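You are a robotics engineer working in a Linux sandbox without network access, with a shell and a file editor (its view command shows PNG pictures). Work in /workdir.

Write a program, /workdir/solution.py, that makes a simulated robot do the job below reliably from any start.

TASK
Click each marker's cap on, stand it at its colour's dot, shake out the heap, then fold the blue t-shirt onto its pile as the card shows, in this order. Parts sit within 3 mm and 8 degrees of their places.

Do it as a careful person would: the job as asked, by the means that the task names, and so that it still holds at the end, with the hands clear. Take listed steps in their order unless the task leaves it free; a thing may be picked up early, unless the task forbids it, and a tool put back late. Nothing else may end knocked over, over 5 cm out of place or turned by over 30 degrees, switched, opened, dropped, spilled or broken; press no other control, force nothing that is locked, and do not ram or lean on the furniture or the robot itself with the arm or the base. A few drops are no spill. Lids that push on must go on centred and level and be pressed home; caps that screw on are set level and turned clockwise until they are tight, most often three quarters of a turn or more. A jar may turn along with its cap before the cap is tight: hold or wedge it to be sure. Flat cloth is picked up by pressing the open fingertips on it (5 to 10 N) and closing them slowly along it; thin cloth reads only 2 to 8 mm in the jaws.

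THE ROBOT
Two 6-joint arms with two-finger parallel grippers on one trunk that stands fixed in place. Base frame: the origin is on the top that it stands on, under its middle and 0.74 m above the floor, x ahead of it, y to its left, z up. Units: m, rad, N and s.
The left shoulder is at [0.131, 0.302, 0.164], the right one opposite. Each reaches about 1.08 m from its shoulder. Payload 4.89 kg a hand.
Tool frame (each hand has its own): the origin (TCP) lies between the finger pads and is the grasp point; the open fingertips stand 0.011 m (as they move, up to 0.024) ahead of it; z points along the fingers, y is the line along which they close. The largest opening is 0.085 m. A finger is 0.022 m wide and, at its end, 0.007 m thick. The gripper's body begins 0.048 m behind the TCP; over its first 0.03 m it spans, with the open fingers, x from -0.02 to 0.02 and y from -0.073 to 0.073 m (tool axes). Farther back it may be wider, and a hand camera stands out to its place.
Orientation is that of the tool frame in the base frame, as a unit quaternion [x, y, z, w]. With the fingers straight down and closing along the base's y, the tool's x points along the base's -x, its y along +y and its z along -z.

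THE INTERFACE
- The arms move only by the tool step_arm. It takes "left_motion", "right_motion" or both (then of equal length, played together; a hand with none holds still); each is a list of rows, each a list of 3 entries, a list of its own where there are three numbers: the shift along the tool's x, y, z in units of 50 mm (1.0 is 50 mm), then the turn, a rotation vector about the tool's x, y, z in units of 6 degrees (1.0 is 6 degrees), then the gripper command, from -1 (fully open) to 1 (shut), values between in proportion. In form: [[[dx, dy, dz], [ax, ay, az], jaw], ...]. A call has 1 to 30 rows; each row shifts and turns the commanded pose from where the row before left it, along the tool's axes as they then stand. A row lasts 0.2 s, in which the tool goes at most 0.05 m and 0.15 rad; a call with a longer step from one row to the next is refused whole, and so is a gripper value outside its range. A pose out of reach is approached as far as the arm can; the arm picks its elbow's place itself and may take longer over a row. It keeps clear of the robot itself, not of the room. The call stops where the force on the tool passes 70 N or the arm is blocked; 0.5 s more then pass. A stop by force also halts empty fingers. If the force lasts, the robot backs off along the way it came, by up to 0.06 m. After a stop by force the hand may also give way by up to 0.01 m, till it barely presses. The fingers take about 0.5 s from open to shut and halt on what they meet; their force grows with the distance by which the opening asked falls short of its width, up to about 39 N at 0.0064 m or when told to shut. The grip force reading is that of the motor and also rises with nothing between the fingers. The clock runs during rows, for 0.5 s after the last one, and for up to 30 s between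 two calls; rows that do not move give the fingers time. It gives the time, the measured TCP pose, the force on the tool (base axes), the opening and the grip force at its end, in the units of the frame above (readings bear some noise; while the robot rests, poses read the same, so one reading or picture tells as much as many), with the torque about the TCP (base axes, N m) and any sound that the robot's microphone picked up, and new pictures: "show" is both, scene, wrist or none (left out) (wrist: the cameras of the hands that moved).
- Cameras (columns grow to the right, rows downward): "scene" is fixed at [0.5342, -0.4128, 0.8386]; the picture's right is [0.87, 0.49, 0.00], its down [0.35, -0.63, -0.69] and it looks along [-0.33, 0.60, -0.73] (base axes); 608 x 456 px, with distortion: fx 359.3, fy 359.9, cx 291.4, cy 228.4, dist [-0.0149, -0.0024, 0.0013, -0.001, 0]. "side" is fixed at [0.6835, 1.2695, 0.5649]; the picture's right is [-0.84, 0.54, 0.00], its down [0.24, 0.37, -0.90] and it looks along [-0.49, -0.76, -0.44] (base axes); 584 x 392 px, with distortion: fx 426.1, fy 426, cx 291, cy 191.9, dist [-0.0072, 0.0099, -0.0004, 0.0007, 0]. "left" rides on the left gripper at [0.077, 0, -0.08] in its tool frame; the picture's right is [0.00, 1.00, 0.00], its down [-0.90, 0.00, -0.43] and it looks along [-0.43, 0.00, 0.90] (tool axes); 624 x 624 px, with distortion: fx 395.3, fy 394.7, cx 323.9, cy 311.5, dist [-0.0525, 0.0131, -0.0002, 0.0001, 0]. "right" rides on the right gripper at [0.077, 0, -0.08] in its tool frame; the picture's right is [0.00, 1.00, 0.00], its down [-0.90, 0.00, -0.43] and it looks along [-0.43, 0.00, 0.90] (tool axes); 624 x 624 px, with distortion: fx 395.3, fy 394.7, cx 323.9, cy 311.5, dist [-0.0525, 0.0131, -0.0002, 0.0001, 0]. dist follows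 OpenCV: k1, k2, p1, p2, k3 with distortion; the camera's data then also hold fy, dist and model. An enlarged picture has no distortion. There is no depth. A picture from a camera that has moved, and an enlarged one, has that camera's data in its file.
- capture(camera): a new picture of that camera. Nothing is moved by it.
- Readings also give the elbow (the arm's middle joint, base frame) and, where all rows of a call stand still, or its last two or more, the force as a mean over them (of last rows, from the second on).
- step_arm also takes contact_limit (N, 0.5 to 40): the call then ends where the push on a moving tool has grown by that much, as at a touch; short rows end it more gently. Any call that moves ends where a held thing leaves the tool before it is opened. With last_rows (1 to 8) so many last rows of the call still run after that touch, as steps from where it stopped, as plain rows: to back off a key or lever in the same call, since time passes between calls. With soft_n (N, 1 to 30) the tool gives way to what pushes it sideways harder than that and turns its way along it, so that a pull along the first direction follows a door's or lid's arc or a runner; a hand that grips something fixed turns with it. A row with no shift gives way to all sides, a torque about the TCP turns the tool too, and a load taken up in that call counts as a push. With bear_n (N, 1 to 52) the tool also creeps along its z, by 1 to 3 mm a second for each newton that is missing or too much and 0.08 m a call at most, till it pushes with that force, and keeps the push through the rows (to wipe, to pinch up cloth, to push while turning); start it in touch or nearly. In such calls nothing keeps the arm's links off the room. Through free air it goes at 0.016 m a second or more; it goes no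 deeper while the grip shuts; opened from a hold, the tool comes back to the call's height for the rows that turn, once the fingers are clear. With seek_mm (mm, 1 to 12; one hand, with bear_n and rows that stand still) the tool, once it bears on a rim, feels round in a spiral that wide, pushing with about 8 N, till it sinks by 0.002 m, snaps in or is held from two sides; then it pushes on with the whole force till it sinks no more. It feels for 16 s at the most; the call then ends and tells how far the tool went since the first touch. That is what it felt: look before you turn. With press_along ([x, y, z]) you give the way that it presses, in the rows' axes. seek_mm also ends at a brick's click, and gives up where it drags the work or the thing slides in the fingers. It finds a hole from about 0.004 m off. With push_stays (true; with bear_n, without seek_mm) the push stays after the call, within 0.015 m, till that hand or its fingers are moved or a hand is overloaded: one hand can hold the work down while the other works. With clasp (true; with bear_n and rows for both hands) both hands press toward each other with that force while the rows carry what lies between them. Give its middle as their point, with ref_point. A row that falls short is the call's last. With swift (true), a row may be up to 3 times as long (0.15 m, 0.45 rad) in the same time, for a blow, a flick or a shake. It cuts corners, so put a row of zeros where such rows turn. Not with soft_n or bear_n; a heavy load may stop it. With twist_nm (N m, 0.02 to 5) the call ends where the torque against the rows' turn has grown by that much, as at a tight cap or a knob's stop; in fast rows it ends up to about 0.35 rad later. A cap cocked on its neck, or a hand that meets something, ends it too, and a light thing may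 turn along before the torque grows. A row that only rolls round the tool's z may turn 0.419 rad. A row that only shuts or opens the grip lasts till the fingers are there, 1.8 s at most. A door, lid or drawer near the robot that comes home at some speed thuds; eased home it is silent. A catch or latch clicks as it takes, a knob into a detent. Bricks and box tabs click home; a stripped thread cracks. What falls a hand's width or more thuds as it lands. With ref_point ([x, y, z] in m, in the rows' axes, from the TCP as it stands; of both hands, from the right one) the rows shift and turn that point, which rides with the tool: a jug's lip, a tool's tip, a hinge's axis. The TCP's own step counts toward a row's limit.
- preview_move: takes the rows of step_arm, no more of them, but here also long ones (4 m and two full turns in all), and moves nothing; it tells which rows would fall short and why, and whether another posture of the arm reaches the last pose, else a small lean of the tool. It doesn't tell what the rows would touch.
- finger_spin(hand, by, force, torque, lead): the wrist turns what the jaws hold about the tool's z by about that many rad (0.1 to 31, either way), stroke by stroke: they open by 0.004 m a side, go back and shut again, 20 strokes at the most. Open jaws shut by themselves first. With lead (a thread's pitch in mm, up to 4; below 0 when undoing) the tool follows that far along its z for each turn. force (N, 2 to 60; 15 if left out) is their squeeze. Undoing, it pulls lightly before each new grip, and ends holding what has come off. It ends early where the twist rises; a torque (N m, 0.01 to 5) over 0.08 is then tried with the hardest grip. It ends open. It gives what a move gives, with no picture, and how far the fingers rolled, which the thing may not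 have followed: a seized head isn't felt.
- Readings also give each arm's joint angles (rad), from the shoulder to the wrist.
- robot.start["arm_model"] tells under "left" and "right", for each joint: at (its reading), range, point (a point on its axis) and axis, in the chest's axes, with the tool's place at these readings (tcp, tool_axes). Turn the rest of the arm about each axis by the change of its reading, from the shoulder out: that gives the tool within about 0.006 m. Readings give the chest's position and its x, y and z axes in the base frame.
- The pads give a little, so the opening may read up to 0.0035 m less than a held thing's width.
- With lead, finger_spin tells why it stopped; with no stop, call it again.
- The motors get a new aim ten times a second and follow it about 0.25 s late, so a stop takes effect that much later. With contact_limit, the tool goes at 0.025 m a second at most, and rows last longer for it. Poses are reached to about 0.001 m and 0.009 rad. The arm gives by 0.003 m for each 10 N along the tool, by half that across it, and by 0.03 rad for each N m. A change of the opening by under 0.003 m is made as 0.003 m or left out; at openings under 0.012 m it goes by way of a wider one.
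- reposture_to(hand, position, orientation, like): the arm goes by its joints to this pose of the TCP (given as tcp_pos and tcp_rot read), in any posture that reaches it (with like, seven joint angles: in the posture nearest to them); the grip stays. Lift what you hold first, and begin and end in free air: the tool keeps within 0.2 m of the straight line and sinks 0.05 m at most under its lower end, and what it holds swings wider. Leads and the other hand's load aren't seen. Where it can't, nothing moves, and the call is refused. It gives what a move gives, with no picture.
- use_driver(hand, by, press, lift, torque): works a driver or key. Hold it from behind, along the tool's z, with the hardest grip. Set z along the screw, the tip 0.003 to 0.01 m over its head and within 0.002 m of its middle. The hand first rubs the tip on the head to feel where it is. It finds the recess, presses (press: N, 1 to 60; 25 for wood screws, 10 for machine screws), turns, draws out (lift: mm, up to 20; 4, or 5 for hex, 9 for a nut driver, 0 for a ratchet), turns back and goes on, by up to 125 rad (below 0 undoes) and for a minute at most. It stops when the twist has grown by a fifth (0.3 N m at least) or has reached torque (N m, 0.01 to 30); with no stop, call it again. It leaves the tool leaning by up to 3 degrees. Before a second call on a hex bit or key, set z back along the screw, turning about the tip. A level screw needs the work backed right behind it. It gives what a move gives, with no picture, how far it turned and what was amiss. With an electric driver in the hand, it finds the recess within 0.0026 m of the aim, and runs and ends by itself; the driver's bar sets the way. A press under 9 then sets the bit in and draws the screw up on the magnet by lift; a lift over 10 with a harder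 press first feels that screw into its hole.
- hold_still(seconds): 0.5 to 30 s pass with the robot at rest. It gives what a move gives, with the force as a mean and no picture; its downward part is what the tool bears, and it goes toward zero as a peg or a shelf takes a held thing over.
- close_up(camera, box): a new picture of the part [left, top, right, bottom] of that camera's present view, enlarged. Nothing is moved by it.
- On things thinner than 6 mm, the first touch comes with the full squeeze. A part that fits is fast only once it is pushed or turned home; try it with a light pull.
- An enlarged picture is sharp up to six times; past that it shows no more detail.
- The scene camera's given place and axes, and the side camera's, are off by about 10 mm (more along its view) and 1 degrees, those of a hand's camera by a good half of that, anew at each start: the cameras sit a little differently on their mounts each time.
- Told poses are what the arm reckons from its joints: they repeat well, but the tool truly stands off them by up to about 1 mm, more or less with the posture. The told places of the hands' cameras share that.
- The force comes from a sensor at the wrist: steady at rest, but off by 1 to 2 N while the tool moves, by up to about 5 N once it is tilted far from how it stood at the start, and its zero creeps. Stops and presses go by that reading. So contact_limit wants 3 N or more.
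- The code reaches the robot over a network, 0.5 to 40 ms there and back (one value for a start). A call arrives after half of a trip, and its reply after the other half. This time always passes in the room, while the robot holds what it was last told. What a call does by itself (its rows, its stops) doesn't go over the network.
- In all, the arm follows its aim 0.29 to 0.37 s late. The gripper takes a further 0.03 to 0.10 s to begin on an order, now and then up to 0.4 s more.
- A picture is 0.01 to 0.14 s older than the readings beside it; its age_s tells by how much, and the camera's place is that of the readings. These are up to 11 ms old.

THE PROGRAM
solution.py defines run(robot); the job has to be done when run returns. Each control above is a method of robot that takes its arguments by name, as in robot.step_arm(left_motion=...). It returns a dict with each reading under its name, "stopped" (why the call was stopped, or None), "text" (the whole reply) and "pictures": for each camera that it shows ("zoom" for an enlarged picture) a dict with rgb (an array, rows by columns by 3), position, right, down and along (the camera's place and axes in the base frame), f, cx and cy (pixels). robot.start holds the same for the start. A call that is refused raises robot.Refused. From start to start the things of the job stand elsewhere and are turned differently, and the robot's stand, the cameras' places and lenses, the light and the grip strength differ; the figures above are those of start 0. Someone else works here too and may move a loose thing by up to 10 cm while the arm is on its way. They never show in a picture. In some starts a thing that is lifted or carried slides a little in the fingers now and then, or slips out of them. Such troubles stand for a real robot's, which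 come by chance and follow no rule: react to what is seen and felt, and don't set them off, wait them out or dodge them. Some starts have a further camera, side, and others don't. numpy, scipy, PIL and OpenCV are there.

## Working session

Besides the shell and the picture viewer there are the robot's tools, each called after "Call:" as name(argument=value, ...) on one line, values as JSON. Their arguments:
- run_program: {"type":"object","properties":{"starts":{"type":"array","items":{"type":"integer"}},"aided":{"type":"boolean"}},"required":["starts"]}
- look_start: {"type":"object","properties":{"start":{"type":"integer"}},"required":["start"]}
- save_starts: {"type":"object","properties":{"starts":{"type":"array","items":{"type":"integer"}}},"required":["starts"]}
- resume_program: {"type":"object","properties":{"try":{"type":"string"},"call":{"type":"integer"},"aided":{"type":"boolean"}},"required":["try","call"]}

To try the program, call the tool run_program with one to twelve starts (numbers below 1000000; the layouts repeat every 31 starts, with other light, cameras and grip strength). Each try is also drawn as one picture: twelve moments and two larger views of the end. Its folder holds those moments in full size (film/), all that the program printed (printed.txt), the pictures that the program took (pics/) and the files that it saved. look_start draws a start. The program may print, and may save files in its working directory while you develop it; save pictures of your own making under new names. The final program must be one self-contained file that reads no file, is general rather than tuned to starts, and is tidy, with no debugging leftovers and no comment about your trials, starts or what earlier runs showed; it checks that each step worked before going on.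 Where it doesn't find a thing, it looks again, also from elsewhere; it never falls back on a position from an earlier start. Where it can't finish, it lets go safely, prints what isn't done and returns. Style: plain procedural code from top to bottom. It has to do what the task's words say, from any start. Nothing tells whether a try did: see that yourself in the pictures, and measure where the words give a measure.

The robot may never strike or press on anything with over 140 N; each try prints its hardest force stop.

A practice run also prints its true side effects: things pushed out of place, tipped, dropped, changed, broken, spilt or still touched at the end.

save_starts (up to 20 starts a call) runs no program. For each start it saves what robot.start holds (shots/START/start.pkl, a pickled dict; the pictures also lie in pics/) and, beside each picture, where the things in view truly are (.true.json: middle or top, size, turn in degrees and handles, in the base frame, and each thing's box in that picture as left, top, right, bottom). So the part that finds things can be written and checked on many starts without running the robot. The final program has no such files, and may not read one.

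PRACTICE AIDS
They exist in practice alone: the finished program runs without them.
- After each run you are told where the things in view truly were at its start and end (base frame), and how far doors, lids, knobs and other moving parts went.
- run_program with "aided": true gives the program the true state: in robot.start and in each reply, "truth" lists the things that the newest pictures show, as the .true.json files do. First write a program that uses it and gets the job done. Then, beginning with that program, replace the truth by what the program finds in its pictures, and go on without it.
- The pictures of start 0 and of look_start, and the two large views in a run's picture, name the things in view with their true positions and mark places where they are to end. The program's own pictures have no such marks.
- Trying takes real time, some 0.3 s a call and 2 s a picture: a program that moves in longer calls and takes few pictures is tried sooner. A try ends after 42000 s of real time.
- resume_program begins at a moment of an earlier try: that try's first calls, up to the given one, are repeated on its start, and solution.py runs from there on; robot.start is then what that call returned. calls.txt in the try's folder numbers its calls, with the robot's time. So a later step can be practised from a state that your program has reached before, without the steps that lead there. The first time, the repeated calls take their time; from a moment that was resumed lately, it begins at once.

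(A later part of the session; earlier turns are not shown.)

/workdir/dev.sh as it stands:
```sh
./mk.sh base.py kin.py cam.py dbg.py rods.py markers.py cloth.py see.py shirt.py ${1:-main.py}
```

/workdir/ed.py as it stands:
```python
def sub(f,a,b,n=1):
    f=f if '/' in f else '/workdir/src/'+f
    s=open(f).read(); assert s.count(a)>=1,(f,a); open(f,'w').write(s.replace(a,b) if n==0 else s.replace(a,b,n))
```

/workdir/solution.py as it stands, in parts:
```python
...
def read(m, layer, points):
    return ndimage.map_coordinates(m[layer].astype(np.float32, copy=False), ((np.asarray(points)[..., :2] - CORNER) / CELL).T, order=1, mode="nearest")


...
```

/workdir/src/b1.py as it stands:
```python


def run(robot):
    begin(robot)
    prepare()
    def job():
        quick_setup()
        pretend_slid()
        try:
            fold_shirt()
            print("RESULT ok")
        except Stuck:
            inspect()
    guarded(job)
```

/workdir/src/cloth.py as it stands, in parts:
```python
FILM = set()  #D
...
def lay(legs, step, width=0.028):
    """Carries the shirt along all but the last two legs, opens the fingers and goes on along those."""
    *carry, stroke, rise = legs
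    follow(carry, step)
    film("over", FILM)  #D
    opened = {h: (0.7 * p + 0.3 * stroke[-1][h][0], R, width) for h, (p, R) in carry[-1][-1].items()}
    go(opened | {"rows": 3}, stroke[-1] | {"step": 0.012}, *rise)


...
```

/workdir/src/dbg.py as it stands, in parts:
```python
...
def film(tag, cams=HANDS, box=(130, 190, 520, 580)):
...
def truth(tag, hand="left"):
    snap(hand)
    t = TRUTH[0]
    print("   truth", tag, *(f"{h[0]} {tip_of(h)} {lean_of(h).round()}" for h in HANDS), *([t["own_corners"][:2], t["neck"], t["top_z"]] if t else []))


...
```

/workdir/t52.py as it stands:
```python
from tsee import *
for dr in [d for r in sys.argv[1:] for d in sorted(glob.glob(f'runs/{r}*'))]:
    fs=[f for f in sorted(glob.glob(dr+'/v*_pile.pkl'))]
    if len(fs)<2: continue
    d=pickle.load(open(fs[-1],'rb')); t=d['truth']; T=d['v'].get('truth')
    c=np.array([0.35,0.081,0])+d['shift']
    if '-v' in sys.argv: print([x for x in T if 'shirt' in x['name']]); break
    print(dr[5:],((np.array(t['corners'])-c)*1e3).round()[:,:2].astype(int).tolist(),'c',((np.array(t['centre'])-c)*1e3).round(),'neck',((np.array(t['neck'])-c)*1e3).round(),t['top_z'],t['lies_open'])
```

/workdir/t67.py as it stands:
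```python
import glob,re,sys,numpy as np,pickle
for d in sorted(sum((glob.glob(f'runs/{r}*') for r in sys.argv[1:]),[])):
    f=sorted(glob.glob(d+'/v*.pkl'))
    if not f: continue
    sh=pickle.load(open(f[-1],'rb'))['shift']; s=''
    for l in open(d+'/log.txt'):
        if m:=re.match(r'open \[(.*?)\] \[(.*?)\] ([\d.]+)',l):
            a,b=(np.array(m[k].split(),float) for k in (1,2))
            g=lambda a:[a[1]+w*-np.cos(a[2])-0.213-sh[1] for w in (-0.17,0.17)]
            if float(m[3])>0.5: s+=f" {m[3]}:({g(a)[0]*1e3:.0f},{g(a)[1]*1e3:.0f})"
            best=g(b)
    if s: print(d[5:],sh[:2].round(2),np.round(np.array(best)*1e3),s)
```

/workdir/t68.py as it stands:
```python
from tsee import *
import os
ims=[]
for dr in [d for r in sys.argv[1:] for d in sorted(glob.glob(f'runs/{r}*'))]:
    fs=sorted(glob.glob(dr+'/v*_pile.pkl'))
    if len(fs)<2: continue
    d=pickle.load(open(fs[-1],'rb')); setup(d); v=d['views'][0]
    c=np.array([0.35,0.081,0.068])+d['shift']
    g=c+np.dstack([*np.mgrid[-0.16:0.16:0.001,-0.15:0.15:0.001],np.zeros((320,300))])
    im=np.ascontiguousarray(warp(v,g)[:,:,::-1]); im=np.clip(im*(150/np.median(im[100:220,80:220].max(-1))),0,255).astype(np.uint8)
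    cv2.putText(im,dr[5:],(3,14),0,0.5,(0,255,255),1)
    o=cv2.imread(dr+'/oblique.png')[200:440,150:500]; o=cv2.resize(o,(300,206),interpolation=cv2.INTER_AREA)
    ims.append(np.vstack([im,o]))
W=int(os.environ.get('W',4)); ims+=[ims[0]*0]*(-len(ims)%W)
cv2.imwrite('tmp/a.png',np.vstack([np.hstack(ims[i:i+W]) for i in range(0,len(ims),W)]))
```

```bash
cd /workdir && python - <<'E'
from ed import sub
sub('cloth.py','''    film("over", FILM)  #D
''','''    film("over", FILM)  #D
    FILM and truth("over")  #D
''')
sub('dbg.py','t["neck"], t["top_z"]] if t','t["neck"], t["top_z"], t["corners"]] if t')
E
./dev.sh b1.py; python dry2.py 0 | tail -2; ./dev.sh; python -c "import ast;ast.parse(open('solution.py').read())"
```

```text
!! pile pinch l[183. -14.] r[3. 0.] cost 8
!! time 304.7
```

Call:
run_program(starts=[81,82,83,85,86,88,90,99,102,107,108,109], aided=true)

```text
start 81: the program ran to its end; ended at 951 s after 464 calls; force stops 0; side effects: none; picture: runs/078_start81/film.png
truly, at the start (base frame, m): red marker middle [0.34, -0.021, 0.017], turned 105.0 degrees; yellow marker middle [0.45, -0.021, 0.017], turned 105.0 degrees; green marker middle [0.285, -0.021, 0.017], turned 105.0 degrees; purple marker middle [0.395, -0.021, 0.017], turned 105.0 degrees; red marker cap middle [0.187, 0.008, 0.018], turned -179.0 degrees; yellow marker cap middle [0.1, 0.012, 0.018], turned 61.0 degrees; green marker cap middle [0.213, -0.083, 0.019], turned 45.0 degrees; purple marker cap middle [0.132, -0.085, 0.018], turned 72.0 degrees; blue t-shirt middle [0.072, 1.036, -0.005], its own corners (two of the hem, then the upper outer ends) [[0.07, 0.956, -0.038], [0.049, 1.031, -0.039], [0.17, 1.056, -0.039], [0.001, 0.973, -0.037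]], the middle of its top edge [0.121, 1.131, -0.038], 17% lying open; folded blue t-shirt middle [0.35, 0.181, 0.04], turned 91.0 degrees; folded blue t-shirt middle [0.342, 0.176, 0.019], turned 89.0 degrees; class board middle [0.285, 0.098, 0.011], turned 90.0 degrees; marker block middle [0.127, 0.208, 0.029], turned 90.0 degrees
truly, at the end (base frame, m): red marker middle [0.117, 0.147, 0.083], turned -33.0 degrees; yellow marker middle [0.119, 0.188, 0.083], turned -31.0 degrees; green marker middle [0.119, 0.228, 0.083], turned -31.0 degrees; purple marker middle [0.119, 0.268, 0.083], turned -1.0 degrees; red marker cap middle [0.117, 0.147, 0.138], turned 45.0 degrees; yellow marker cap middle [0.119, 0.188, 0.138], turned -127.0 degrees; green marker cap middle [0.119, 0.228, 0.138], turned -130.0 degrees; purple marker cap middle [0.119, 0.268, 0.138], turned -76.0 degrees; blue t-shirt middle [0.338, 0.188, 0.063], its own corners (two of the hem, then the upper outer ends) [[0.251, 0.17, 0.06], [0.256, 0.236, 0.062], [0.357, 0.198, 0.063], [0.282, 0.241, 0.06]], the middle of its top edge [0.219, 0.196, 0.055], 25% lying open

start 82: the program ran to its end; ended at 756 s after 386 calls; force stops 0; side effects: none; picture: runs/078_start82/film.png
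truly, at the start (base frame, m): red marker middle [0.34, -0.121, 0.017], turned 105.0 degrees; yellow marker middle [0.45, -0.121, 0.017], turned 105.0 degrees; green marker middle [0.285, -0.121, 0.017], turned 105.0 degrees; purple marker middle [0.395, -0.121, 0.017], turned 105.0 degrees; red marker cap middle [0.181, -0.095, 0.019], turned -68.0 degrees; yellow marker cap middle [0.156, -0.013, 0.019], turned 132.0 degrees; green marker cap middle [0.23, -0.165, 0.019], turned 116.0 degrees; purple marker cap middle [0.164, -0.143, 0.019], turned -104.0 degrees; blue t-shirt middle [0.022, 0.947, -0.005], its own corners (two of the hem, then the upper outer ends) [[-0.001, 0.87, -0.038], [-0.001, 0.948, -0.039], [0.122, 0.94, -0.039], [-0.063, 0.905, -0.037]], the middle of its top edge [0.095, 1.024, -0.038], 17% lying open; folded blue t-shirt middle [0.35, 0.081, 0.04], turned 91.0 degrees; folded blue t-shirt middle [0.342, 0.076, 0.019], turned 89.0 degrees; class board middle [0.285, -0.002, 0.011], turned 90.0 degrees
truly, at the end (base frame, m): red marker middle [0.118, 0.049, 0.083], turned -31.0 degrees; yellow marker middle [0.118, 0.088, 0.083], turned -31.0 degrees; green marker middle [0.118, 0.128, 0.083], turned -30.0 degrees; purple marker middle [0.117, 0.168, 0.083], turned 0.0 degrees; red marker cap middle [0.118, 0.049, 0.138], turned 75.0 degrees; yellow marker cap middle [0.118, 0.088, 0.138], turned 46.0 degrees; green marker cap middle [0.118, 0.128, 0.138], turned 60.0 degrees; purple marker cap middle [0.117, 0.168, 0.138], turned 105.0 degrees; blue t-shirt middle [0.359, 0.085, 0.066], its own corners (two of the hem, then the upper outer ends) [[0.266, 0.033, 0.054], [0.245, 0.099, 0.057], [0.331, 0.054, 0.078], [0.314, 0.107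, 0.065]], the middle of its top edge [0.244, 0.088, 0.058], 26% lying open

start 83: the program ran to its end; ended at 861 s after 394 calls; force stops 0; side effects: class tee is still touched; picture: runs/078_start83/film.png
truly, at the start (base frame, m): red marker middle [0.34, -0.221, 0.017], turned 105.0 degrees; yellow marker middle [0.45, -0.221, 0.017], turned 105.0 degrees; green marker middle [0.285, -0.221, 0.017], turned 105.0 degrees; purple marker middle [0.395, -0.221, 0.017], turned 105.0 degrees; red marker cap middle [0.192, -0.212, 0.019], turned 143.0 degrees; yellow marker cap middle [0.101, -0.113, 0.019], turned 103.0 degrees; green marker cap middle [0.193, -0.274, 0.019], turned 59.0 degrees; purple marker cap middle [0.079, -0.29, 0.017], turned -152.0 degrees; blue t-shirt middle [0.068, 0.851, -0.005], its own corners (two of the hem, then the upper outer ends) [[0.064, 0.77, -0.038], [0.045, 0.846, -0.039], [0.166, 0.868, -0.039], [-0.005, 0.79, -0.037]], the middle of its top edge [0.119, 0.944, -0.038], 17% lying open; folded blue t-shirt middle [0.35, -0.019, 0.04], turned 91.0 degrees; folded blue t-shirt middle [0.342, -0.024, 0.019], turned 89.0 degrees; class board middle [0.285, -0.102, 0.011], turned 90.0 degrees; marker block middle [0.127, 0.008, 0.029], turned 90.0 degrees
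truly, at the end (base frame, m): red marker middle [0.118, -0.052, 0.083], turned -31.0 degrees; yellow marker middle [0.118, -0.012, 0.083], turned -32.0 degrees; green marker middle [0.119, 0.029, 0.083], turned -26.0 degrees; purple marker middle [0.118, 0.069, 0.083], turned -2.0 degrees; red marker cap middle [0.118, -0.052, 0.138], turned 54.0 degrees; yellow marker cap middle [0.118, -0.012, 0.138], turned 75.0 degrees; green marker cap middle [0.119, 0.029, 0.138], turned 75.0 degrees; purple marker cap middle [0.118, 0.069, 0.138], turned -165.0 degrees; blue t-shirt middle [0.31, 0.477, 0.005], its own corners (two of the hem, then the upper outer ends) [[0.413, 0.372, 0.003], [0.165, 0.271, 0.018], [0.042, 0.567, 0.004], [0.54, 0.582, -0.052]], the middle of its top edge [0.308, 0.67, 0.002], 74% lying open; rag middle [0.099, 1.064, -0.015], its own corners [[0.035, 1.041, -0.032], [0.099, 0.982, -0.021], [0.046, 1.025, 0.019], [0.112, 1.176, -0.039]], 21% lying open; folded blue t-shirt middle [0.35, -0.019, 0.04], turned 91.0 degrees; class board middle [0.285, -0.102, 0.011], turned 90.0 degrees; folded blue t-shirt middle [0.342, -0.024, 0.019], turned 89.0 degrees

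start 85: the program ran to its end; ended at 914 s after 427 calls; force stops 0; side effects: class tee is still touched; picture: runs/078_start85/film.png
truly, at the start (base frame, m): red marker middle [0.34, -0.021, 0.017], turned 105.0 degrees; yellow marker middle [0.45, -0.021, 0.017], turned 105.0 degrees; green marker middle [0.285, -0.021, 0.017], turned 105.0 degrees; purple marker middle [0.395, -0.021, 0.017], turned 105.0 degrees; red marker cap middle [0.206, -0.005, 0.019], turned -121.0 degrees; yellow marker cap middle [0.112, 0.04, 0.019], turned -88.0 degrees; green marker cap middle [0.139, -0.09, 0.019], turned 165.0 degrees; purple marker cap middle [0.093, -0.131, 0.009], turned -88.0 degrees; blue t-shirt middle [0.017, 1.054, -0.005], its own corners (two of the hem, then the upper outer ends) [[0.004, 0.974, -0.038], [-0.006, 1.052, -0.039], [0.117, 1.059, -0.039], [-0.062, 1.002, -0.037]], the middle of its top edge [0.079, 1.14, -0.038], 17% lying open; folded blue t-shirt middle [0.35, 0.181, 0.04], turned 91.0 degrees; folded blue t-shirt middle [0.342, 0.176, 0.019], turned 89.0 degrees; class board middle [0.285, 0.098, 0.011], turned 90.0 degrees
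truly, at the end (base frame, m): red marker middle [0.117, 0.149, 0.083], turned -30.0 degrees; yellow marker middle [0.118, 0.189, 0.083], turned -30.0 degrees; green marker middle [0.118, 0.229, 0.083], turned -30.0 degrees; purple marker middle [0.119, 0.269, 0.083], turned -1.0 degrees; red marker cap middle [0.117, 0.149, 0.138], turned -120.0 degrees; yellow marker cap middle [0.118, 0.189, 0.138], turned 162.0 degrees; green marker cap middle [0.118, 0.229, 0.138], turned 45.0 degrees; purple marker cap middle [0.119, 0.269, 0.138], turned -149.0 degrees; blue t-shirt middle [0.301, 0.57, 0.004], its own corners (two of the hem, then the upper outer ends) [[0.136, 0.407, 0.012], [0.464, 0.5, 0.001], [0.545, 0.706, -0.028], [0.026, 0.647, 0.004]], the middle of its top edge [0.283, 0.77, 0.002], 81% lying open

start 86: the program ran to its end; ended at 761 s after 358 calls; force stops 0; side effects: none; picture: runs/078_start86/film.png
truly, at the start (base frame, m): red marker middle [0.39, -0.071, 0.017], turned 105.0 degrees; yellow marker middle [0.5, -0.071, 0.017], turned 105.0 degrees; green marker middle [0.335, -0.071, 0.017], turned 105.0 degrees; purple marker middle [0.445, -0.071, 0.017], turned 105.0 degrees; red marker cap middle [0.279, -0.061, 0.019], turned -53.0 degrees; yellow marker cap middle [0.156, -0.058, 0.019], turned -27.0 degrees; green marker cap middle [0.274, -0.128, 0.019], turned 134.0 degrees; purple marker cap middle [0.215, -0.117, 0.019], turned -81.0 degrees; blue t-shirt middle [0.05, 0.997, -0.005], its own corners (two of the hem, then the upper outer ends) [[0.038, 0.917, -0.038], [0.027, 0.994, -0.039], [0.15, 1.004, -0.039], [-0.028, 0.943, -0.037]], the middle of its top edge [0.11, 1.084, -0.038], 17%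 lying open; folded blue t-shirt middle [0.4, 0.131, 0.04], turned 91.0 degrees; folded blue t-shirt middle [0.392, 0.126, 0.019], turned 89.0 degrees; class board middle [0.335, 0.048, 0.011], turned 90.0 degrees; marker block middle [0.177, 0.158, 0.029], turned 90.0 degrees
truly, at the end (base frame, m): red marker middle [0.169, 0.098, 0.083], turned -29.0 degrees; yellow marker middle [0.168, 0.138, 0.083], turned -28.0 degrees; green marker middle [0.168, 0.178, 0.083], turned -29.0 degrees; purple marker middle [0.169, 0.218, 0.083], turned -1.0 degrees; red marker cap middle [0.169, 0.098, 0.138], turned -119.0 degrees; yellow marker cap middle [0.168, 0.138, 0.138], turned -104.0 degrees; green marker cap middle [0.168, 0.178, 0.138], turned 46.0 degrees; purple marker cap middle [0.169, 0.218, 0.138], turned -74.0 degrees; blue t-shirt middle [0.356, 0.535, 0.006], its own corners (two of the hem, then the upper outer ends) [[0.515, 0.343, 0.002], [0.27, 0.313, 0.004], [0.07, 0.572, 0.011], [0.592, 0.675, -0.017]], the middle of its top edge [0.315, 0.723, 0.002], 81% lying open

start 88: the program ran to its end; ended at 935 s after 467 calls; force stops 0; side effects: none; picture: runs/078_start88/film.png
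truly, at the start (base frame, m): red marker middle [0.34, -0.021, 0.017], turned 105.0 degrees; yellow marker middle [0.45, -0.021, 0.017], turned 105.0 degrees; green marker middle [0.285, -0.021, 0.017], turned 105.0 degrees; purple marker middle [0.395, -0.021, 0.017], turned 105.0 degrees; red marker cap middle [0.173, 0.02, 0.019], turned 43.0 degrees; yellow marker cap middle [0.095, 0.064, 0.019], turned -55.0 degrees; green marker cap middle [0.159, -0.062, 0.019], turned -125.0 degrees; purple marker cap middle [0.107, -0.135, 0.01], turned 67.0 degrees; blue t-shirt middle [0.017, 1.056, -0.005], its own corners (two of the hem, then the upper outer ends) [[0.018, 0.975, -0.038], [-0.005, 1.05, -0.039], [0.115, 1.079, -0.039], [-0.051, 0.991, -0.037]], the middle of its top edge [0.064, 1.152, -0.038], 17% lying open; folded blue t-shirt middle [0.35, 0.181, 0.04], turned 91.0 degrees; folded blue t-shirt middle [0.342, 0.176, 0.019], turned 89.0 degrees; class board middle [0.285, 0.098, 0.011], turned 90.0 degrees
truly, at the end (base frame, m): red marker middle [0.118, 0.149, 0.083], turned -29.0 degrees; yellow marker middle [0.119, 0.189, 0.083], turned -34.0 degrees; green marker middle [0.119, 0.228, 0.083], turned -27.0 degrees; purple marker middle [0.12, 0.269, 0.083], turned -2.0 degrees; red marker cap middle [0.118, 0.149, 0.138], turned -120.0 degrees; yellow marker cap middle [0.119, 0.189, 0.138], turned -105.0 degrees; green marker cap middle [0.119, 0.228, 0.138], turned -105.0 degrees; purple marker cap middle [0.12, 0.269, 0.138], turned 105.0 degrees; blue t-shirt middle [0.283, 0.631, 0.003], its own corners (two of the hem, then the upper outer ends) [[0.507, 0.417, 0.003], [0.177, 0.353, 0.01], [-0.005, 0.702, 0.004], [0.523, 0.811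, 0.005]], the middle of its top edge [0.234, 0.843, 0.002], 99% lying open

start 90: the program ran to its end; ended at 874 s after 428 calls; force stops 0; side effects: none; picture: runs/078_start90/film.png
truly, at the start (base frame, m): red marker middle [0.34, -0.121, 0.017], turned 105.0 degrees; yellow marker middle [0.45, -0.121, 0.017], turned 105.0 degrees; green marker middle [0.285, -0.121, 0.017], turned 105.0 degrees; purple marker middle [0.395, -0.121, 0.017], turned 105.0 degrees; red marker cap middle [0.202, -0.114, 0.019], turned 61.0 degrees; yellow marker cap middle [0.131, 0.001, 0.019], turned 107.0 degrees; green marker cap middle [0.163, -0.19, 0.019], turned 76.0 degrees; purple marker cap middle [0.078, -0.131, 0.016], turned -174.0 degrees; blue t-shirt middle [-0.019, 0.942, -0.005], its own corners (two of the hem, then the upper outer ends) [[-0.03, 0.862, -0.038], [-0.042, 0.939, -0.039], [0.081, 0.95, -0.039], [-0.097, 0.887, -0.037]], the middle of its top edge [0.04, 1.029, -0.038], 17% lying open; folded blue t-shirt middle [0.35, 0.081, 0.04], turned 91.0 degrees; folded blue t-shirt middle [0.342, 0.076, 0.019], turned 89.0 degrees; class board middle [0.285, -0.002, 0.011], turned 90.0 degrees; marker block middle [0.127, 0.108, 0.029], turned 90.0 degrees
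truly, at the end (base frame, m): red marker middle [0.118, 0.049, 0.083], turned -25.0 degrees; yellow marker middle [0.118, 0.088, 0.083], turned -29.0 degrees; green marker middle [0.117, 0.128, 0.083], turned -32.0 degrees; purple marker middle [0.116, 0.168, 0.083], turned 1.0 degrees; red marker cap middle [0.118, 0.049, 0.138], turned 64.0 degrees; yellow marker cap middle [0.118, 0.088, 0.138], turned 99.0 degrees; green marker cap middle [0.117, 0.128, 0.138], turned 45.0 degrees; purple marker cap middle [0.116, 0.168, 0.138], turned 166.0 degrees; blue t-shirt middle [0.348, 0.076, 0.062], its own corners (two of the hem, then the upper outer ends) [[0.238, 0.049, 0.06], [0.293, 0.13, 0.06], [0.311, 0.017, 0.066], [0.304, 0.095, 0.057]], the middle of its top edge [0.229, 0.062, 0.058], 27% lying open

start 99: the program ran to its end; ended at 755 s after 397 calls; force stops 0; side effects: none; picture: runs/078_start99/film.png
truly, at the start (base frame, m): red marker middle [0.34, -0.121, 0.017], turned 105.0 degrees; yellow marker middle [0.45, -0.121, 0.017], turned 105.0 degrees; green marker middle [0.285, -0.121, 0.017], turned 105.0 degrees; purple marker middle [0.395, -0.121, 0.017], turned 105.0 degrees; red marker cap middle [0.172, -0.115, 0.019], turned 69.0 degrees; yellow marker cap middle [0.103, -0.028, 0.019], turned -44.0 degrees; green marker cap middle [0.187, -0.184, 0.019], turned 46.0 degrees; purple marker cap middle [0.15, -0.177, 0.019], turned -161.0 degrees; blue t-shirt middle [0.004, 0.951, -0.005], its own corners (two of the hem, then the upper outer ends) [[0.007, 0.87, -0.038], [-0.018, 0.944, -0.039], [0.101, 0.976, -0.039], [-0.063, 0.884, -0.037]], the middle of its top edge [0.048, 1.048, -0.038], 18%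 lying open; folded blue t-shirt middle [0.35, 0.081, 0.04], turned 91.0 degrees; folded blue t-shirt middle [0.342, 0.076, 0.019], turned 89.0 degrees; class board middle [0.285, -0.002, 0.011], turned 90.0 degrees; marker block middle [0.127, 0.108, 0.029], turned 90.0 degrees
truly, at the end (base frame, m): red marker middle [0.118, 0.05, 0.083], turned -30.0 degrees; yellow marker middle [0.118, 0.09, 0.083], turned -27.0 degrees; green marker middle [0.118, 0.13, 0.083], turned -30.0 degrees; purple marker middle [0.117, 0.169, 0.083], turned 0.0 degrees; red marker cap middle [0.118, 0.05, 0.138], turned -120.0 degrees; yellow marker cap middle [0.118, 0.09, 0.138], turned 74.0 degrees; green marker cap middle [0.118, 0.13, 0.138], turned 45.0 degrees; purple marker cap middle [0.117, 0.169, 0.138], turned 100.0 degrees; blue t-shirt middle [0.345, 0.068, 0.062], its own corners (two of the hem, then the upper outer ends) [[0.229, 0.025, 0.058], [0.255, 0.089, 0.06], [0.335, 0.011, 0.064], [0.294, 0.092, 0.056]], the middle of its top edge [0.227, 0.073, 0.057], 26% lying open

start 102: the program ran to its end; ended at 992 s after 462 calls; force stops 0; side effects: none; picture: runs/078_start102/film.png
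truly, at the start (base frame, m): red marker middle [0.34, -0.021, 0.017], turned 104.0 degrees; yellow marker middle [0.45, -0.021, 0.017], turned 104.0 degrees; green marker middle [0.285, -0.021, 0.017], turned 104.0 degrees; purple marker middle [0.395, -0.021, 0.017], turned 104.0 degrees; red marker cap middle [0.183, -0.016, 0.018], turned -169.0 degrees; yellow marker cap middle [0.026, 0.076, 0.01], turned -1.0 degrees; green marker cap middle [0.237, -0.048, 0.018], turned 147.0 degrees; purple marker cap middle [0.092, -0.055, 0.018], turned 51.0 degrees; blue t-shirt middle [-0.003, 1.051, -0.005], its own corners (two of the hem, then the upper outer ends) [[-0.005, 0.971, -0.038], [-0.026, 1.046, -0.039], [0.095, 1.071, -0.039], [-0.074, 0.989, -0.037]], the middle of its top edge [0.046, 1.146, -0.038], 17% lying open; folded blue t-shirt middle [0.35, 0.181, 0.04], turned 91.0 degrees; folded blue t-shirt middle [0.342, 0.176, 0.019], turned 89.0 degrees; class board middle [0.285, 0.098, 0.011], turned 90.0 degrees; marker block middle [0.127, 0.208, 0.029], turned 90.0 degrees
truly, at the end (base frame, m): red marker middle [0.12, 0.147, 0.083], turned -25.0 degrees; yellow marker middle [0.12, 0.187, 0.083], turned -30.0 degrees; green marker middle [0.119, 0.226, 0.083], turned -29.0 degrees; purple marker middle [0.12, 0.267, 0.083], turned 0.0 degrees; red marker cap middle [0.12, 0.147, 0.138], turned -107.0 degrees; yellow marker cap middle [0.12, 0.187, 0.138], turned -132.0 degrees; green marker cap middle [0.119, 0.226, 0.138], turned 73.0 degrees; purple marker cap middle [0.12, 0.267, 0.138], turned 105.0 degrees; blue t-shirt middle [0.283, 0.627, 0.008], its own corners (two of the hem, then the upper outer ends) [[0.335, 0.393, 0.013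], [0.319, 0.386, 0.017], [0.256, 0.717, 0.01], [0.209, 0.752, 0.013]], the middle of its top edge [0.221, 0.836, 0.002], 47% lying open

start 107: the program ran to its end; ended at 825 s after 408 calls; force stops 0; side effects: none; picture: runs/078_start107/film.png
truly, at the start (base frame, m): red marker middle [0.34, -0.221, 0.017], turned 105.0 degrees; yellow marker middle [0.45, -0.221, 0.017], turned 105.0 degrees; green marker middle [0.285, -0.221, 0.017], turned 105.0 degrees; purple marker middle [0.395, -0.221, 0.017], turned 105.0 degrees; red marker cap middle [0.21, -0.182, 0.03], turned -90.0 degrees; yellow marker cap middle [0.149, -0.137, 0.019], turned 156.0 degrees; green marker cap middle [0.192, -0.266, 0.019], turned 11.0 degrees; purple marker cap middle [0.176, -0.231, 0.019], turned -56.0 degrees; blue t-shirt middle [-0.017, 0.86, -0.005], its own corners (two of the hem, then the upper outer ends) [[-0.024, 0.78, -0.038], [-0.04, 0.857, -0.039], [0.083, 0.873, -0.039], [-0.092, 0.803, -0.037]], the middle of its top edge [0.039, 0.95, -0.038], 17% lying open; folded blue t-shirt middle [0.35, -0.019, 0.04], turned 91.0 degrees; folded blue t-shirt middle [0.342, -0.024, 0.019], turned 89.0 degrees; class board middle [0.285, -0.102, 0.011], turned 90.0 degrees; marker block middle [0.127, 0.008, 0.029], turned 90.0 degrees
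truly, at the end (base frame, m): red marker middle [0.118, -0.053, 0.083], turned -30.0 degrees; yellow marker middle [0.118, -0.014, 0.083], turned -30.0 degrees; green marker middle [0.118, 0.027, 0.083], turned -32.0 degrees; purple marker middle [0.118, 0.067, 0.083], turned 0.0 degrees; red marker cap middle [0.118, -0.053, 0.138], turned -4.0 degrees; yellow marker cap middle [0.118, -0.014, 0.138], turned -105.0 degrees; green marker cap middle [0.118, 0.027, 0.138], turned 45.0 degrees; purple marker cap middle [0.118, 0.067, 0.138], turned -88.0 degrees; blue t-shirt middle [0.348, -0.028, 0.062], its own corners (two of the hem, then the upper outer ends) [[0.236, -0.061, 0.059], [0.274, 0.063, 0.062], [0.329, -0.074, 0.068], [0.278, -0.082, 0.06]], the middle of its top edge [0.227, -0.03, 0.052], 28% lying open; rag middle [0.099, 1.064, -0.015], its own corners [[0.035, 1.041, -0.032], [0.099, 0.982, -0.021], [0.046, 1.025, 0.019], [0.112, 1.176, -0.039]], 21% lying open; folded blue t-shirt middle [0.351, -0.02, 0.04], turned 92.0 degrees; class board middle [0.285, -0.102, 0.011], turned 90.0 degrees; folded blue t-shirt middle [0.342, -0.025, 0.019], turned 89.0 degrees

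start 108: the program ran to its end; ended at 910 s after 426 calls; force stops 0; side effects: none; picture: runs/078_start108/film.png
truly, at the start (base frame, m): red marker middle [0.34, -0.121, 0.017], turned 104.0 degrees; yellow marker middle [0.45, -0.121, 0.017], turned 104.0 degrees; green marker middle [0.285, -0.121, 0.017], turned 104.0 degrees; purple marker middle [0.395, -0.121, 0.017], turned 104.0 degrees; red marker cap middle [0.228, -0.109, 0.018], turned 91.0 degrees; yellow marker cap middle [0.054, -0.105, 0.009], turned 58.0 degrees; green marker cap middle [0.216, -0.193, 0.019], turned 85.0 degrees; purple marker cap middle [0.121, -0.236, 0.01], turned -61.0 degrees; blue t-shirt middle [0.066, 0.956, -0.005], its own corners (two of the hem, then the upper outer ends) [[0.063, 0.875, -0.038], [0.043, 0.951, -0.039], [0.164, 0.974, -0.039], [-0.006, 0.894, -0.037]], the middle of its top edge [0.117, 1.049, -0.038], 17% lying open; folded blue t-shirt middle [0.35, 0.081, 0.04], turned 91.0 degrees; folded blue t-shirt middle [0.342, 0.076, 0.019], turned 89.0 degrees; class board middle [0.285, -0.002, 0.011], turned 90.0 degrees; marker block middle [0.127, 0.108, 0.029], turned 90.0 degrees
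truly, at the end (base frame, m): red marker middle [0.119, 0.048, 0.083], turned -29.0 degrees; yellow marker middle [0.119, 0.088, 0.083], turned -18.0 degrees; green marker middle [0.119, 0.128, 0.083], turned -30.0 degrees; purple marker middle [0.118, 0.169, 0.083], turned -1.0 degrees; red marker cap middle [0.119, 0.048, 0.138], turned 45.0 degrees; yellow marker cap middle [0.119, 0.088, 0.138], turned -35.0 degrees; green marker cap middle [0.119, 0.128, 0.138], turned 51.0 degrees; purple marker cap middle [0.118, 0.169, 0.138], turned 164.0 degrees; blue t-shirt middle [0.35, 0.083, 0.063], its own corners (two of the hem, then the upper outer ends) [[0.249, 0.028, 0.064], [0.247, 0.12, 0.065], [0.356, 0.059, 0.062], [0.3, 0.084, 0.056]], the middle of its top edge [0.246, 0.089, 0.08], 26% lying open

start 109: the program ran to its end; ended at 809 s after 404 calls; force stops 0; side effects: none; picture: runs/078_start109/film.png
truly, at the start (base frame, m): red marker middle [0.34, -0.121, 0.017], turned 104.0 degrees; yellow marker middle [0.45, -0.121, 0.017], turned 104.0 degrees; green marker middle [0.285, -0.121, 0.017], turned 104.0 degrees; purple marker middle [0.395, -0.121, 0.017], turned 104.0 degrees; red marker cap middle [0.179, -0.07, 0.019], turned 14.0 degrees; yellow marker cap middle [0.14, -0.082, 0.03], turned -90.0 degrees; green marker cap middle [0.229, -0.127, 0.019], turned 28.0 degrees; purple marker cap middle [0.123, -0.235, 0.01], turned -69.0 degrees; blue t-shirt middle [-0.013, 0.93, -0.005], its own corners (two of the hem, then the upper outer ends) [[-0.016, 0.849, -0.038], [-0.036, 0.925, -0.039], [0.085, 0.948, -0.039], [-0.085, 0.868, -0.037]], the middle of its top edge [0.037, 1.023, -0.038], 17%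 lying open; folded blue t-shirt middle [0.35, 0.081, 0.04], turned 91.0 degrees; folded blue t-shirt middle [0.342, 0.076, 0.019], turned 89.0 degrees; class board middle [0.285, -0.002, 0.011], turned 90.0 degrees; marker block middle [0.127, 0.108, 0.029], turned 90.0 degrees
truly, at the end (base frame, m): red marker middle [0.117, 0.048, 0.083], turned -32.0 degrees; yellow marker middle [0.118, 0.089, 0.083], turned -30.0 degrees; green marker middle [0.118, 0.128, 0.083], turned -30.0 degrees; purple marker middle [0.117, 0.167, 0.083], turned 0.0 degrees; red marker cap middle [0.117, 0.048, 0.138], turned 45.0 degrees; yellow marker cap middle [0.118, 0.089, 0.138], turned -1.0 degrees; green marker cap middle [0.118, 0.128, 0.138], turned 60.0 degrees; blue t-shirt middle [0.34, 0.078, 0.062], its own corners (two of the hem, then the upper outer ends) [[0.232, 0.044, 0.061], [0.26, 0.133, 0.06], [0.319, 0.017, 0.064], [0.279, 0.071, 0.056]], the middle of its top edge [0.228, 0.084, 0.068], 26% lying open
```

```bash
cd /workdir; python lg2.py 078 | cut -c1-420; python t52.py 078; python t67.py 078; grep -h RESULT runs/078*/log.txt; python t68.py 078
```

```text
== 078_start102 Pl0=20@531 Pr15=24@566 L0.47/0.50 
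  <0.00u 103:1.00 78:0.66> Pr30=65,l0=27@619 
  <0.56d 86:1.00 89:1.00> Pr16=24,l15=20@658 
  <0.00u 102:1.00 100:0.45> Pr15=31,l15=27@697 
  <0.73d 103:1.00 98:1.00> S7,31 S6,10 
  <0.79d 103:1.00 100:1.00> S19,4 S25,16 
  <0.81d 102:1.00 102:1.00> Pr15=61,l15=24@821 
  <0.00u 101:1.00 100:1.00> Pr15=24,l15=31@856 
  <0.93d 104:1.00 102:1.00> Pr46=24,l45=20@897 chk[0.71 0.82 -0.010 0.024] Pr31=31,l15=27@925 chk[0.49 0.59 -0.009 0.025] !STUCK a sides fold isnt straight [fold, fold_side] 939.5! 
  <0.35d 103:0.00 103:0.00> !STUCK the shirt isnt folded [fold_shirt] 951.4!
== 078_start107 Pl0=56@434 Pr15=25@471 L0.45/0.49 
  <0.00u 88:0.96 91:0.00> Pr-30=19,l15=15@520 
  <0.74d 95:0.36 95:1.00> S3,10 S19,33 
  <0.99d 95:0.44 93:1.00> Pr-15=19,l59=25@610 chk[0.81 0.86 -0.005 0.069] Pr-16=15,l-15=28@644 chk[0.69 0.88 -0.002 0.028] Pr0=28,l15=19@680 Pr0=28,l15=31@688 neck[-0.003  0.005] Pl-15=71,r0=87@750 !on pile [-0.11   0.138 -0.109  0.127] [-0.025 -0.008]! H76/91/65/69(17,155) H73/83/62/66(89,42)
== 078_start108 Pl0=36@514 Pr15=23@551 L0.45/0.48 
  <0.00u 89:1.00 68:0.09> Pr30=23,l15=20@601 
  <0.67d 97:0.55 100:1.00> S4,31 S7,57 
  <1.00d 100:0.89 99:1.00> Pr15=23,l45=20@679 chk[0.78 0.93 -0.003 0.030] Pr0=36,l-15=40@714 chk[0.75 1.00 -0.002 0.014] Pr0=23,l15=36@757 Pr0=48,l15=36@770 neck[-0.002 -0.009] Pl0=85,r-15=88@831 !on pile [-0.113  0.12  -0.11   0.11 ] [-0.018  0.009]! H75/91/68/74(185,100) H74/82/66/65(0,7)
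== 078_start109 Pl0=56@468 Pr15=19@503 L0.45/0.49 
  <0.00u 93:1.00 86:0.00> Pr30=19,l0=15@553 
  <0.84d 99:0.70 97:1.00> S17,5 
  <0.93d 99:0.70 97:1.00> Pr30=22,l45=22@610 chk[0.63 0.88 -0.005 0.048] Pr15=22,l-15=30@639 chk[0.79 0.95 -0.004 0.025] Pr15=33,l15=19@674 Pr15=33,l15=33@682 neck[ 0.    -0.006] Pl-15=107,r0=85@740 !on pile [-0.109  0.145 -0.103  0.109] [-0.033  0.007]! !STUCK the shirt doesnt lie face up and square on the pile [fold, check_pile] 770.9! !STUCK the shirt isnt folded [fold_shirt] 791.3!
== 078_start81 !STUCK the fingers met something on their way down [click_cap, move_into_the_open, pick] 232.4! Pl0=48@456 Pr15=17@493 L0.45/0.48 
  <0.00u 93:1.00 69:0.21> Pr30=40,l-31=23@547 
  <0.72d 101:1.00 96:1.00> S1,17 S11,13 
  <0.84d 96:1.00 96:1.00> S4,8 
  <0.85d 96:1.00 97:1.00> Pr16=23,l15=48@653 
  <0.00u 105:1.00 94:0.51> Pr30=23,l15=23@688 
  <0.93d 104:1.00 102:1.00> Pr46=17,l45=21@725 chk[0.82 0.93 -0.009 0.020] Pr30=27,l15=44@759 chk[0.52 0.80 -0.002 0.021] Pr30=53,l31=63@799 neck[ 0.006 -0.003] Pl0=84,r-15=88@860 !on pile [-0.109  0.149 -0.106  0.104] [-0.03   0.017]! !STUCK the shirt doesnt lie face up and square on the pile [fold, check_pile] 894.4! !STUCK the shirt isnt folded [fold_shirt] 912.2!
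== 078_start82 Pl0=65@393 Pr15=19@431 L0.45/0.48 
  <0.00u 83:1.00 121:0.00> Pr30=29,l0=24@480 
  <0.75d 102:1.00 98:1.00> S5,23 S7,22 
  <0.98d 99:1.00 99:1.00> Pr15=19,l45=19@550 chk[0.82 0.97 -0.005 0.028] Pr-15=29,l-15=29@580 chk[0.75 1.00 -0.002 0.015] Pr30=24,l30=19@617 Pr30=24,l30=29@625 Pr30=65,l30=29@638 neck[-0.008 -0.008] Pl-14=79,r0=65@699 !on pile [-0.112  0.126 -0.106  0.106] [-0.008  0.012]! H78/91/68/58(93,71)
== 078_start83 !STUCK there is no room to look [add_view, lookout] 56.2! Pl0=68@547 Pr15=24@583 L0.45/0.48 
  <0.00u 91:1.00 73:0.00> Pr-30=24,l0=29@640 
  <0.64d 93:0.47 96:0.72> S3,32 S10,46 
  <0.33d 132:0.00 79:0.00> Pl0=24@724 Pr30=24@752 L0.61/0.58 
  <0.00u 89:0.89 67:0.00> Pr-31=33,l15=20@800 
  <0.56d 104:0.43 89:0.94> !STUCK the shirts corner isnt where it should be [spread, hem_hold, corner_at] 827.9! 
  <0.56d 104:0.32 90:0.94> !STUCK the shirt isnt folded [fold_shirt] 841.9!
== 078_start85 !STUCK a cap or marker isnt in the fingers [click_cap, pick, check_hold] 233.8! Pl0=56@610 Pr15=24@645 L0.47/0.48 
  <0.00u 89:1.00 70:0.32> Pr30=52,l15=20@708 
  <0.66d 95:0.89 91:1.00> Pr15=28,l15=41@749 
  <0.00u 108:1.00 97:0.21> Pr15=52,l15=36@793 
  <0.56d 107:1.00 98:0.55> Pr30=48,l15=20@832 
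  <0.00u 97:0.47 94:0.66> !STUCK the arms have no room for a move with the shirt [spread, pinch, plan, plan] 858.0! 
  <0.00u 106:0.43 95:1.00> !STUCK the shirt isnt folded [fold_shirt] 873.4!
== 078_start86 Pl-1=43@460 Pr15=43@501 L0.44/0.48 
  <0.00u 95:1.00 73:0.32> Pr15=20,l15=20@542 
  <0.52d 100:0.92 101:0.40> Pr15=23,l15=36@584 
  <0.00u 109:1.00 98:0.66> Pr15=23,l15=32@620 
  <0.54d 103:1.00 98:0.77> Pr15=23,l15=43@659 
  <0.00u 109:1.00 98:0.55> Pr30=29,l15=43@700 
  <0.56d 102:0.92 98:0.77> !STUCK the shirt isnt folded [fold_shirt] 722.5!
== 078_start88 !STUCK the fingers met something on their way down [click_cap, move_into_the_open, pick] 200.2! Pl0=27@538 Pr15=25@575 L0.47/0.49 
  <0.00u 94:1.00 86:0.00> Pr30=27,l15=20@622 
  <0.66d 93:0.70 100:0.77> S34,38 S44,35 
  <0.98d 96:0.92 97:1.00> !STUCK stopped in row 7 (right hand): the arm was blocked (arm near the robots body) [fold, fold_side, pinch, approach, play] 697.6! 
  <0.98d 96:0.92 97:1.00> !STUCK stopped in row 7 (right hand): the arm was blocked (arm near the robots body) [fold, fold_side, pinch, approach, play] 717.6! 
  <0.97d 96:0.92 97:1.00> 
  <0.98d 96:0.92 97:1.00> Pr15=20,l15=27@752 
  <0.00u 107:1.00 94:0.12> Pr30=25,l15=20@790 
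  <0.82d 102:1.00 103:0.77> 
  <0.81d 102:1.00 102:0.89> Pr31=25,l15=25@836 
  <0.00u 104:1.00 102:0.78> Pr30=25,l15=25@872 
  <0.82d 103:1.00 100:1.00> !STUCK the shirt isnt folded [fold_shirt] 895.5!
== 078_start90 Pl0=48@496 Pr15=17@533 L0.43/0.48 
  <0.00u 92:1.00 71:0.66> Pr30=53,l0=21@584 
  <0.70d 95:0.66 95:1.00> S8,12 S18,16 
  <0.91d 97:0.74 96:1.00> Pr31=23,l45=21@658 chk[0.71 0.89 -0.002 0.036] Pr-15=21,l-15=27@689 chk[0.78 0.97 0.000 0.021] Pr15=53,l15=21@728 Pr15=53,l15=57@741 neck[-0.003  0.012] Pl-15=80,r-1=101@799 !on pile [-0.109  0.135 -0.11   0.11 ] [-0.027 -0.01 ]! H71/87/67/61(50,158) H70/81/65/60(11,0)
== 078_start99 Pl0=65@401 Pr-15=27@436 L0.41/0.45 
  <0.00u 99:1.00 79:0.32> Pr15=27,l14=20@475 
  <0.90d 101:1.00 97:1.00> S5,17 S9,1 
  <1.00d 101:1.00 97:1.00> Pr31=20,l30=24@548 chk[0.81 0.99 -0.008 0.017] Pr15=20,l15=27@576 chk[0.73 0.95 -0.005 0.022] Pr30=27,l30=24@610 Pr30=27,l30=53@624 neck[-0.003  0.007] Pl-15=80,r0=88@681 !on pile [-0.109  0.131 -0.11   0.096] [-0.021 -0.015]! H74/88/68/68(197,129) H73/82/67/65(20,158)
078_start107 [[105, 91], [-95, 119], [-117, -96], [104, -110]] c [-1. -8. 62.] neck [-122.  -10.   52.] 0.092 0.28
078_start108 [[116, -82], [96, 111], [-122, 76], [-101, -108]] c [ 0.  2. 63.] neck [-104.    8.   80.] 0.095 0.26
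078_start109 [[99, -100], [91, 103], [-119, 87], [-121, -92]] c [-10.  -3.  62.] neck [-122.    3.   68.] 0.085 0.26
078_start81 [[96, -83], [97, 105], [-119, 96], [-122, -85]] c [-12.   7.  63.] neck [-131.   15.   55.] 0.087 0.25
078_start82 [[114, -92], [101, 110], [-126, 81], [-111, -99]] c [ 9.  4. 66.] neck [-106.    7.   58.] 0.092 0.26
078_start90 [[98, -103], [110, 89], [-116, 83], [-118, -97]] c [-2. -6. 62.] neck [-121.  -20.   58.] 0.087 0.27
078_start99 [[100, -113], [99, 85], [-113, 86], [-128, -97]] c [ -4. -13.  62.] neck [-122.   -8.   57.] 0.084 0.26
078_start102 [-0.   0.1] [ 40. 133.]  0.56:(9,-14) 0.73:(16,83) 0.79:(12,77) 0.81:(16,87) 0.93:(31,115)
078_start107 [-0.  -0.1] [128. 187.]  0.74:(108,145) 0.99:(109,136)
078_start108 [-0. -0.] [ 86. 168.]  0.67:(45,116) 1.00:(35,91)
078_start109 [ 0. -0.] [ 86. 168.]  0.84:(68,118) 0.93:(71,119)
078_start81 [-0.   0.1] [ 40. 134.]  0.72:(15,59) 0.84:(17,60) 0.85:(17,64) 0.93:(38,116)
078_start82 [-0. -0.] [ 86. 169.]  0.75:(67,120) 0.98:(62,119)
078_start83 [-0.  -0.1] [127. 186.]  0.64:(85,140) 0.56:(89,98) 0.56:(88,98)
078_start85 [-0.   0.1] [ 40. 134.]  0.66:(7,16) 0.56:(-12,61)
078_start86 [0.05 0.05] [ 40. 134.]  0.52:(9,69) 0.54:(-2,61) 0.56:(-33,29)
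078_start88 [-0.   0.1] [ 40. 133.]  0.66:(-2,55) 0.98:(36,75) 0.98:(37,76) 0.97:(36,75) 0.98:(36,75) 0.82:(37,110) 0.81:(37,110) 0.82:(33,106)
078_start90 [-0.  0.] [ 95. 177.]  0.70:(74,116) 0.91:(75,116)
078_start99 [-0.  0.] [ 96. 178.]  0.90:(80,123) 1.00:(78,123)
RESULT [] False 991.6
RESULT [] True 824.6
RESULT [] True 909.6
RESULT [] False 809.4
RESULT [] False 951.5
RESULT [] True 755.9
RESULT [] False 861.1
RESULT [] False 914.4
RESULT [] False 760.9
RESULT [] False 934.8
RESULT [] True 873.6
RESULT [] True 754.6
```

View /workdir/tmp/a.png

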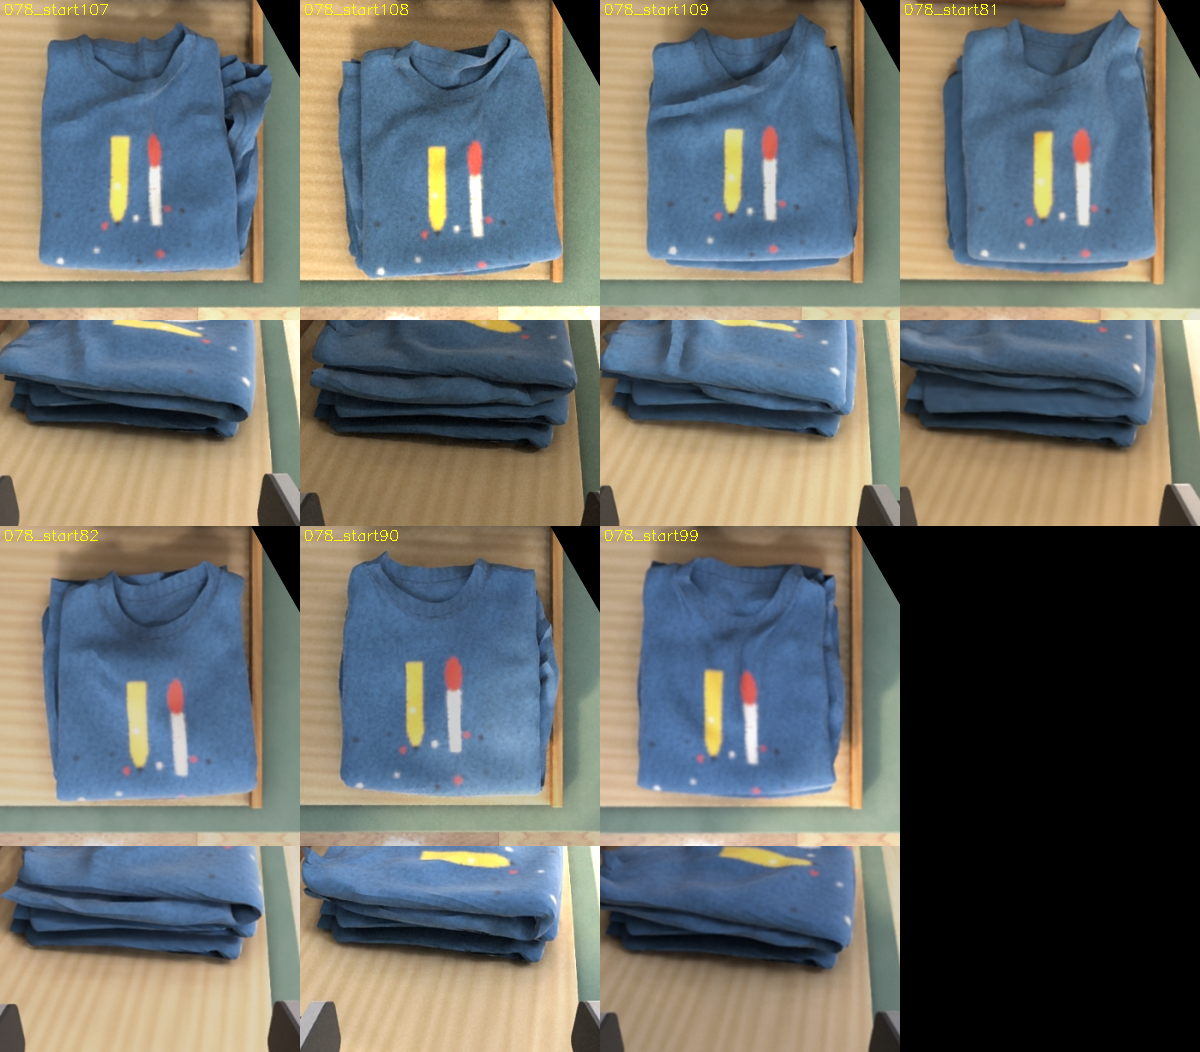

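```bash
cd /workdir && cat t64.py; python t64.py '078_start85' '078_start86' '078_start83'
```

```text
"""table stages in fixed frame with pinch spots: t64.py dirs..."""
from tsee import *
import os,re
n=270; rows=[]
for a in sys.argv[1:]:
  r,_,first=a.partition(':')
  for dr in sorted(glob.glob(f'runs/{r}')):
    log=open(dr+'/log.txt').read(); ims=[]
    parts=re.split(r'\n\[(?:diag|flat|flatter|stuck|strip|one|x|table)\]',log)[1:]
    fs=[f for f in sorted(glob.glob(dr+'/v*.pkl'),key=lambda f:int(re.search(r'/v(\d+)',f).group(1))) if re.search(r'_(diag|flat|flatter|stuck|strip|one|x|table)\.pkl',f)]
    for f,part in list(zip(fs,parts))[int(first or 0):]:
        d=pickle.load(open(f,'rb')); setup(d); t=d['truth'] or {}
        c,half=np.array([0.27,0.50])+d['shift'][:2],0.36
        g=np.dstack([*np.meshgrid(c[0]+np.linspace(-half,half,n),c[1]+np.linspace(-half,half,n),indexing='ij'),np.full((n,n),0.005)])
        im=np.zeros((n,n,3),np.uint8)
        for v in d['views']:
            ok=warp(v,g,255-255*v['hidden'])==255; im[ok]=warp(v,g)[ok]
        im=np.ascontiguousarray(im[:,:,::-1]); px=lambda p: tuple(int(x) for x in (((np.array(p[:2])-c)/half/2+0.5)*n)[::-1])
        for p in t.get('own_corners',[])[:2]: cv2.circle(im,px(p),2,(0,0,255),-1)
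        if 'neck' in t: cv2.circle(im,px(t['neck']),2,(255,0,255),-1)
        q=re.search(r'\[(?:pinch|slide) (.*?)\] t=.*?\| l (\[.*?\]).*?\| r (\[.*?\])',part)
        if q:
            for h,k in (('l[',2),('r[',3)):
                if h in q.group(1): cv2.circle(im,px(eval(q.group(k))),4,(0,255,255),1)
        cv2.putText(im,f[5:-4].replace('start',''),(3,12),0,0.4,(0,255,255),1)
        ims.append(im)
    rows+=ims
W=int(os.environ.get('W',6)); rows+=[np.zeros((n,n,3),np.uint8)]*(-len(rows)%W)
cv2.imwrite('tmp/a.png',np.vstack([np.hstack(rows[i:i+W]) for i in range(0,len(rows),W)]))
```

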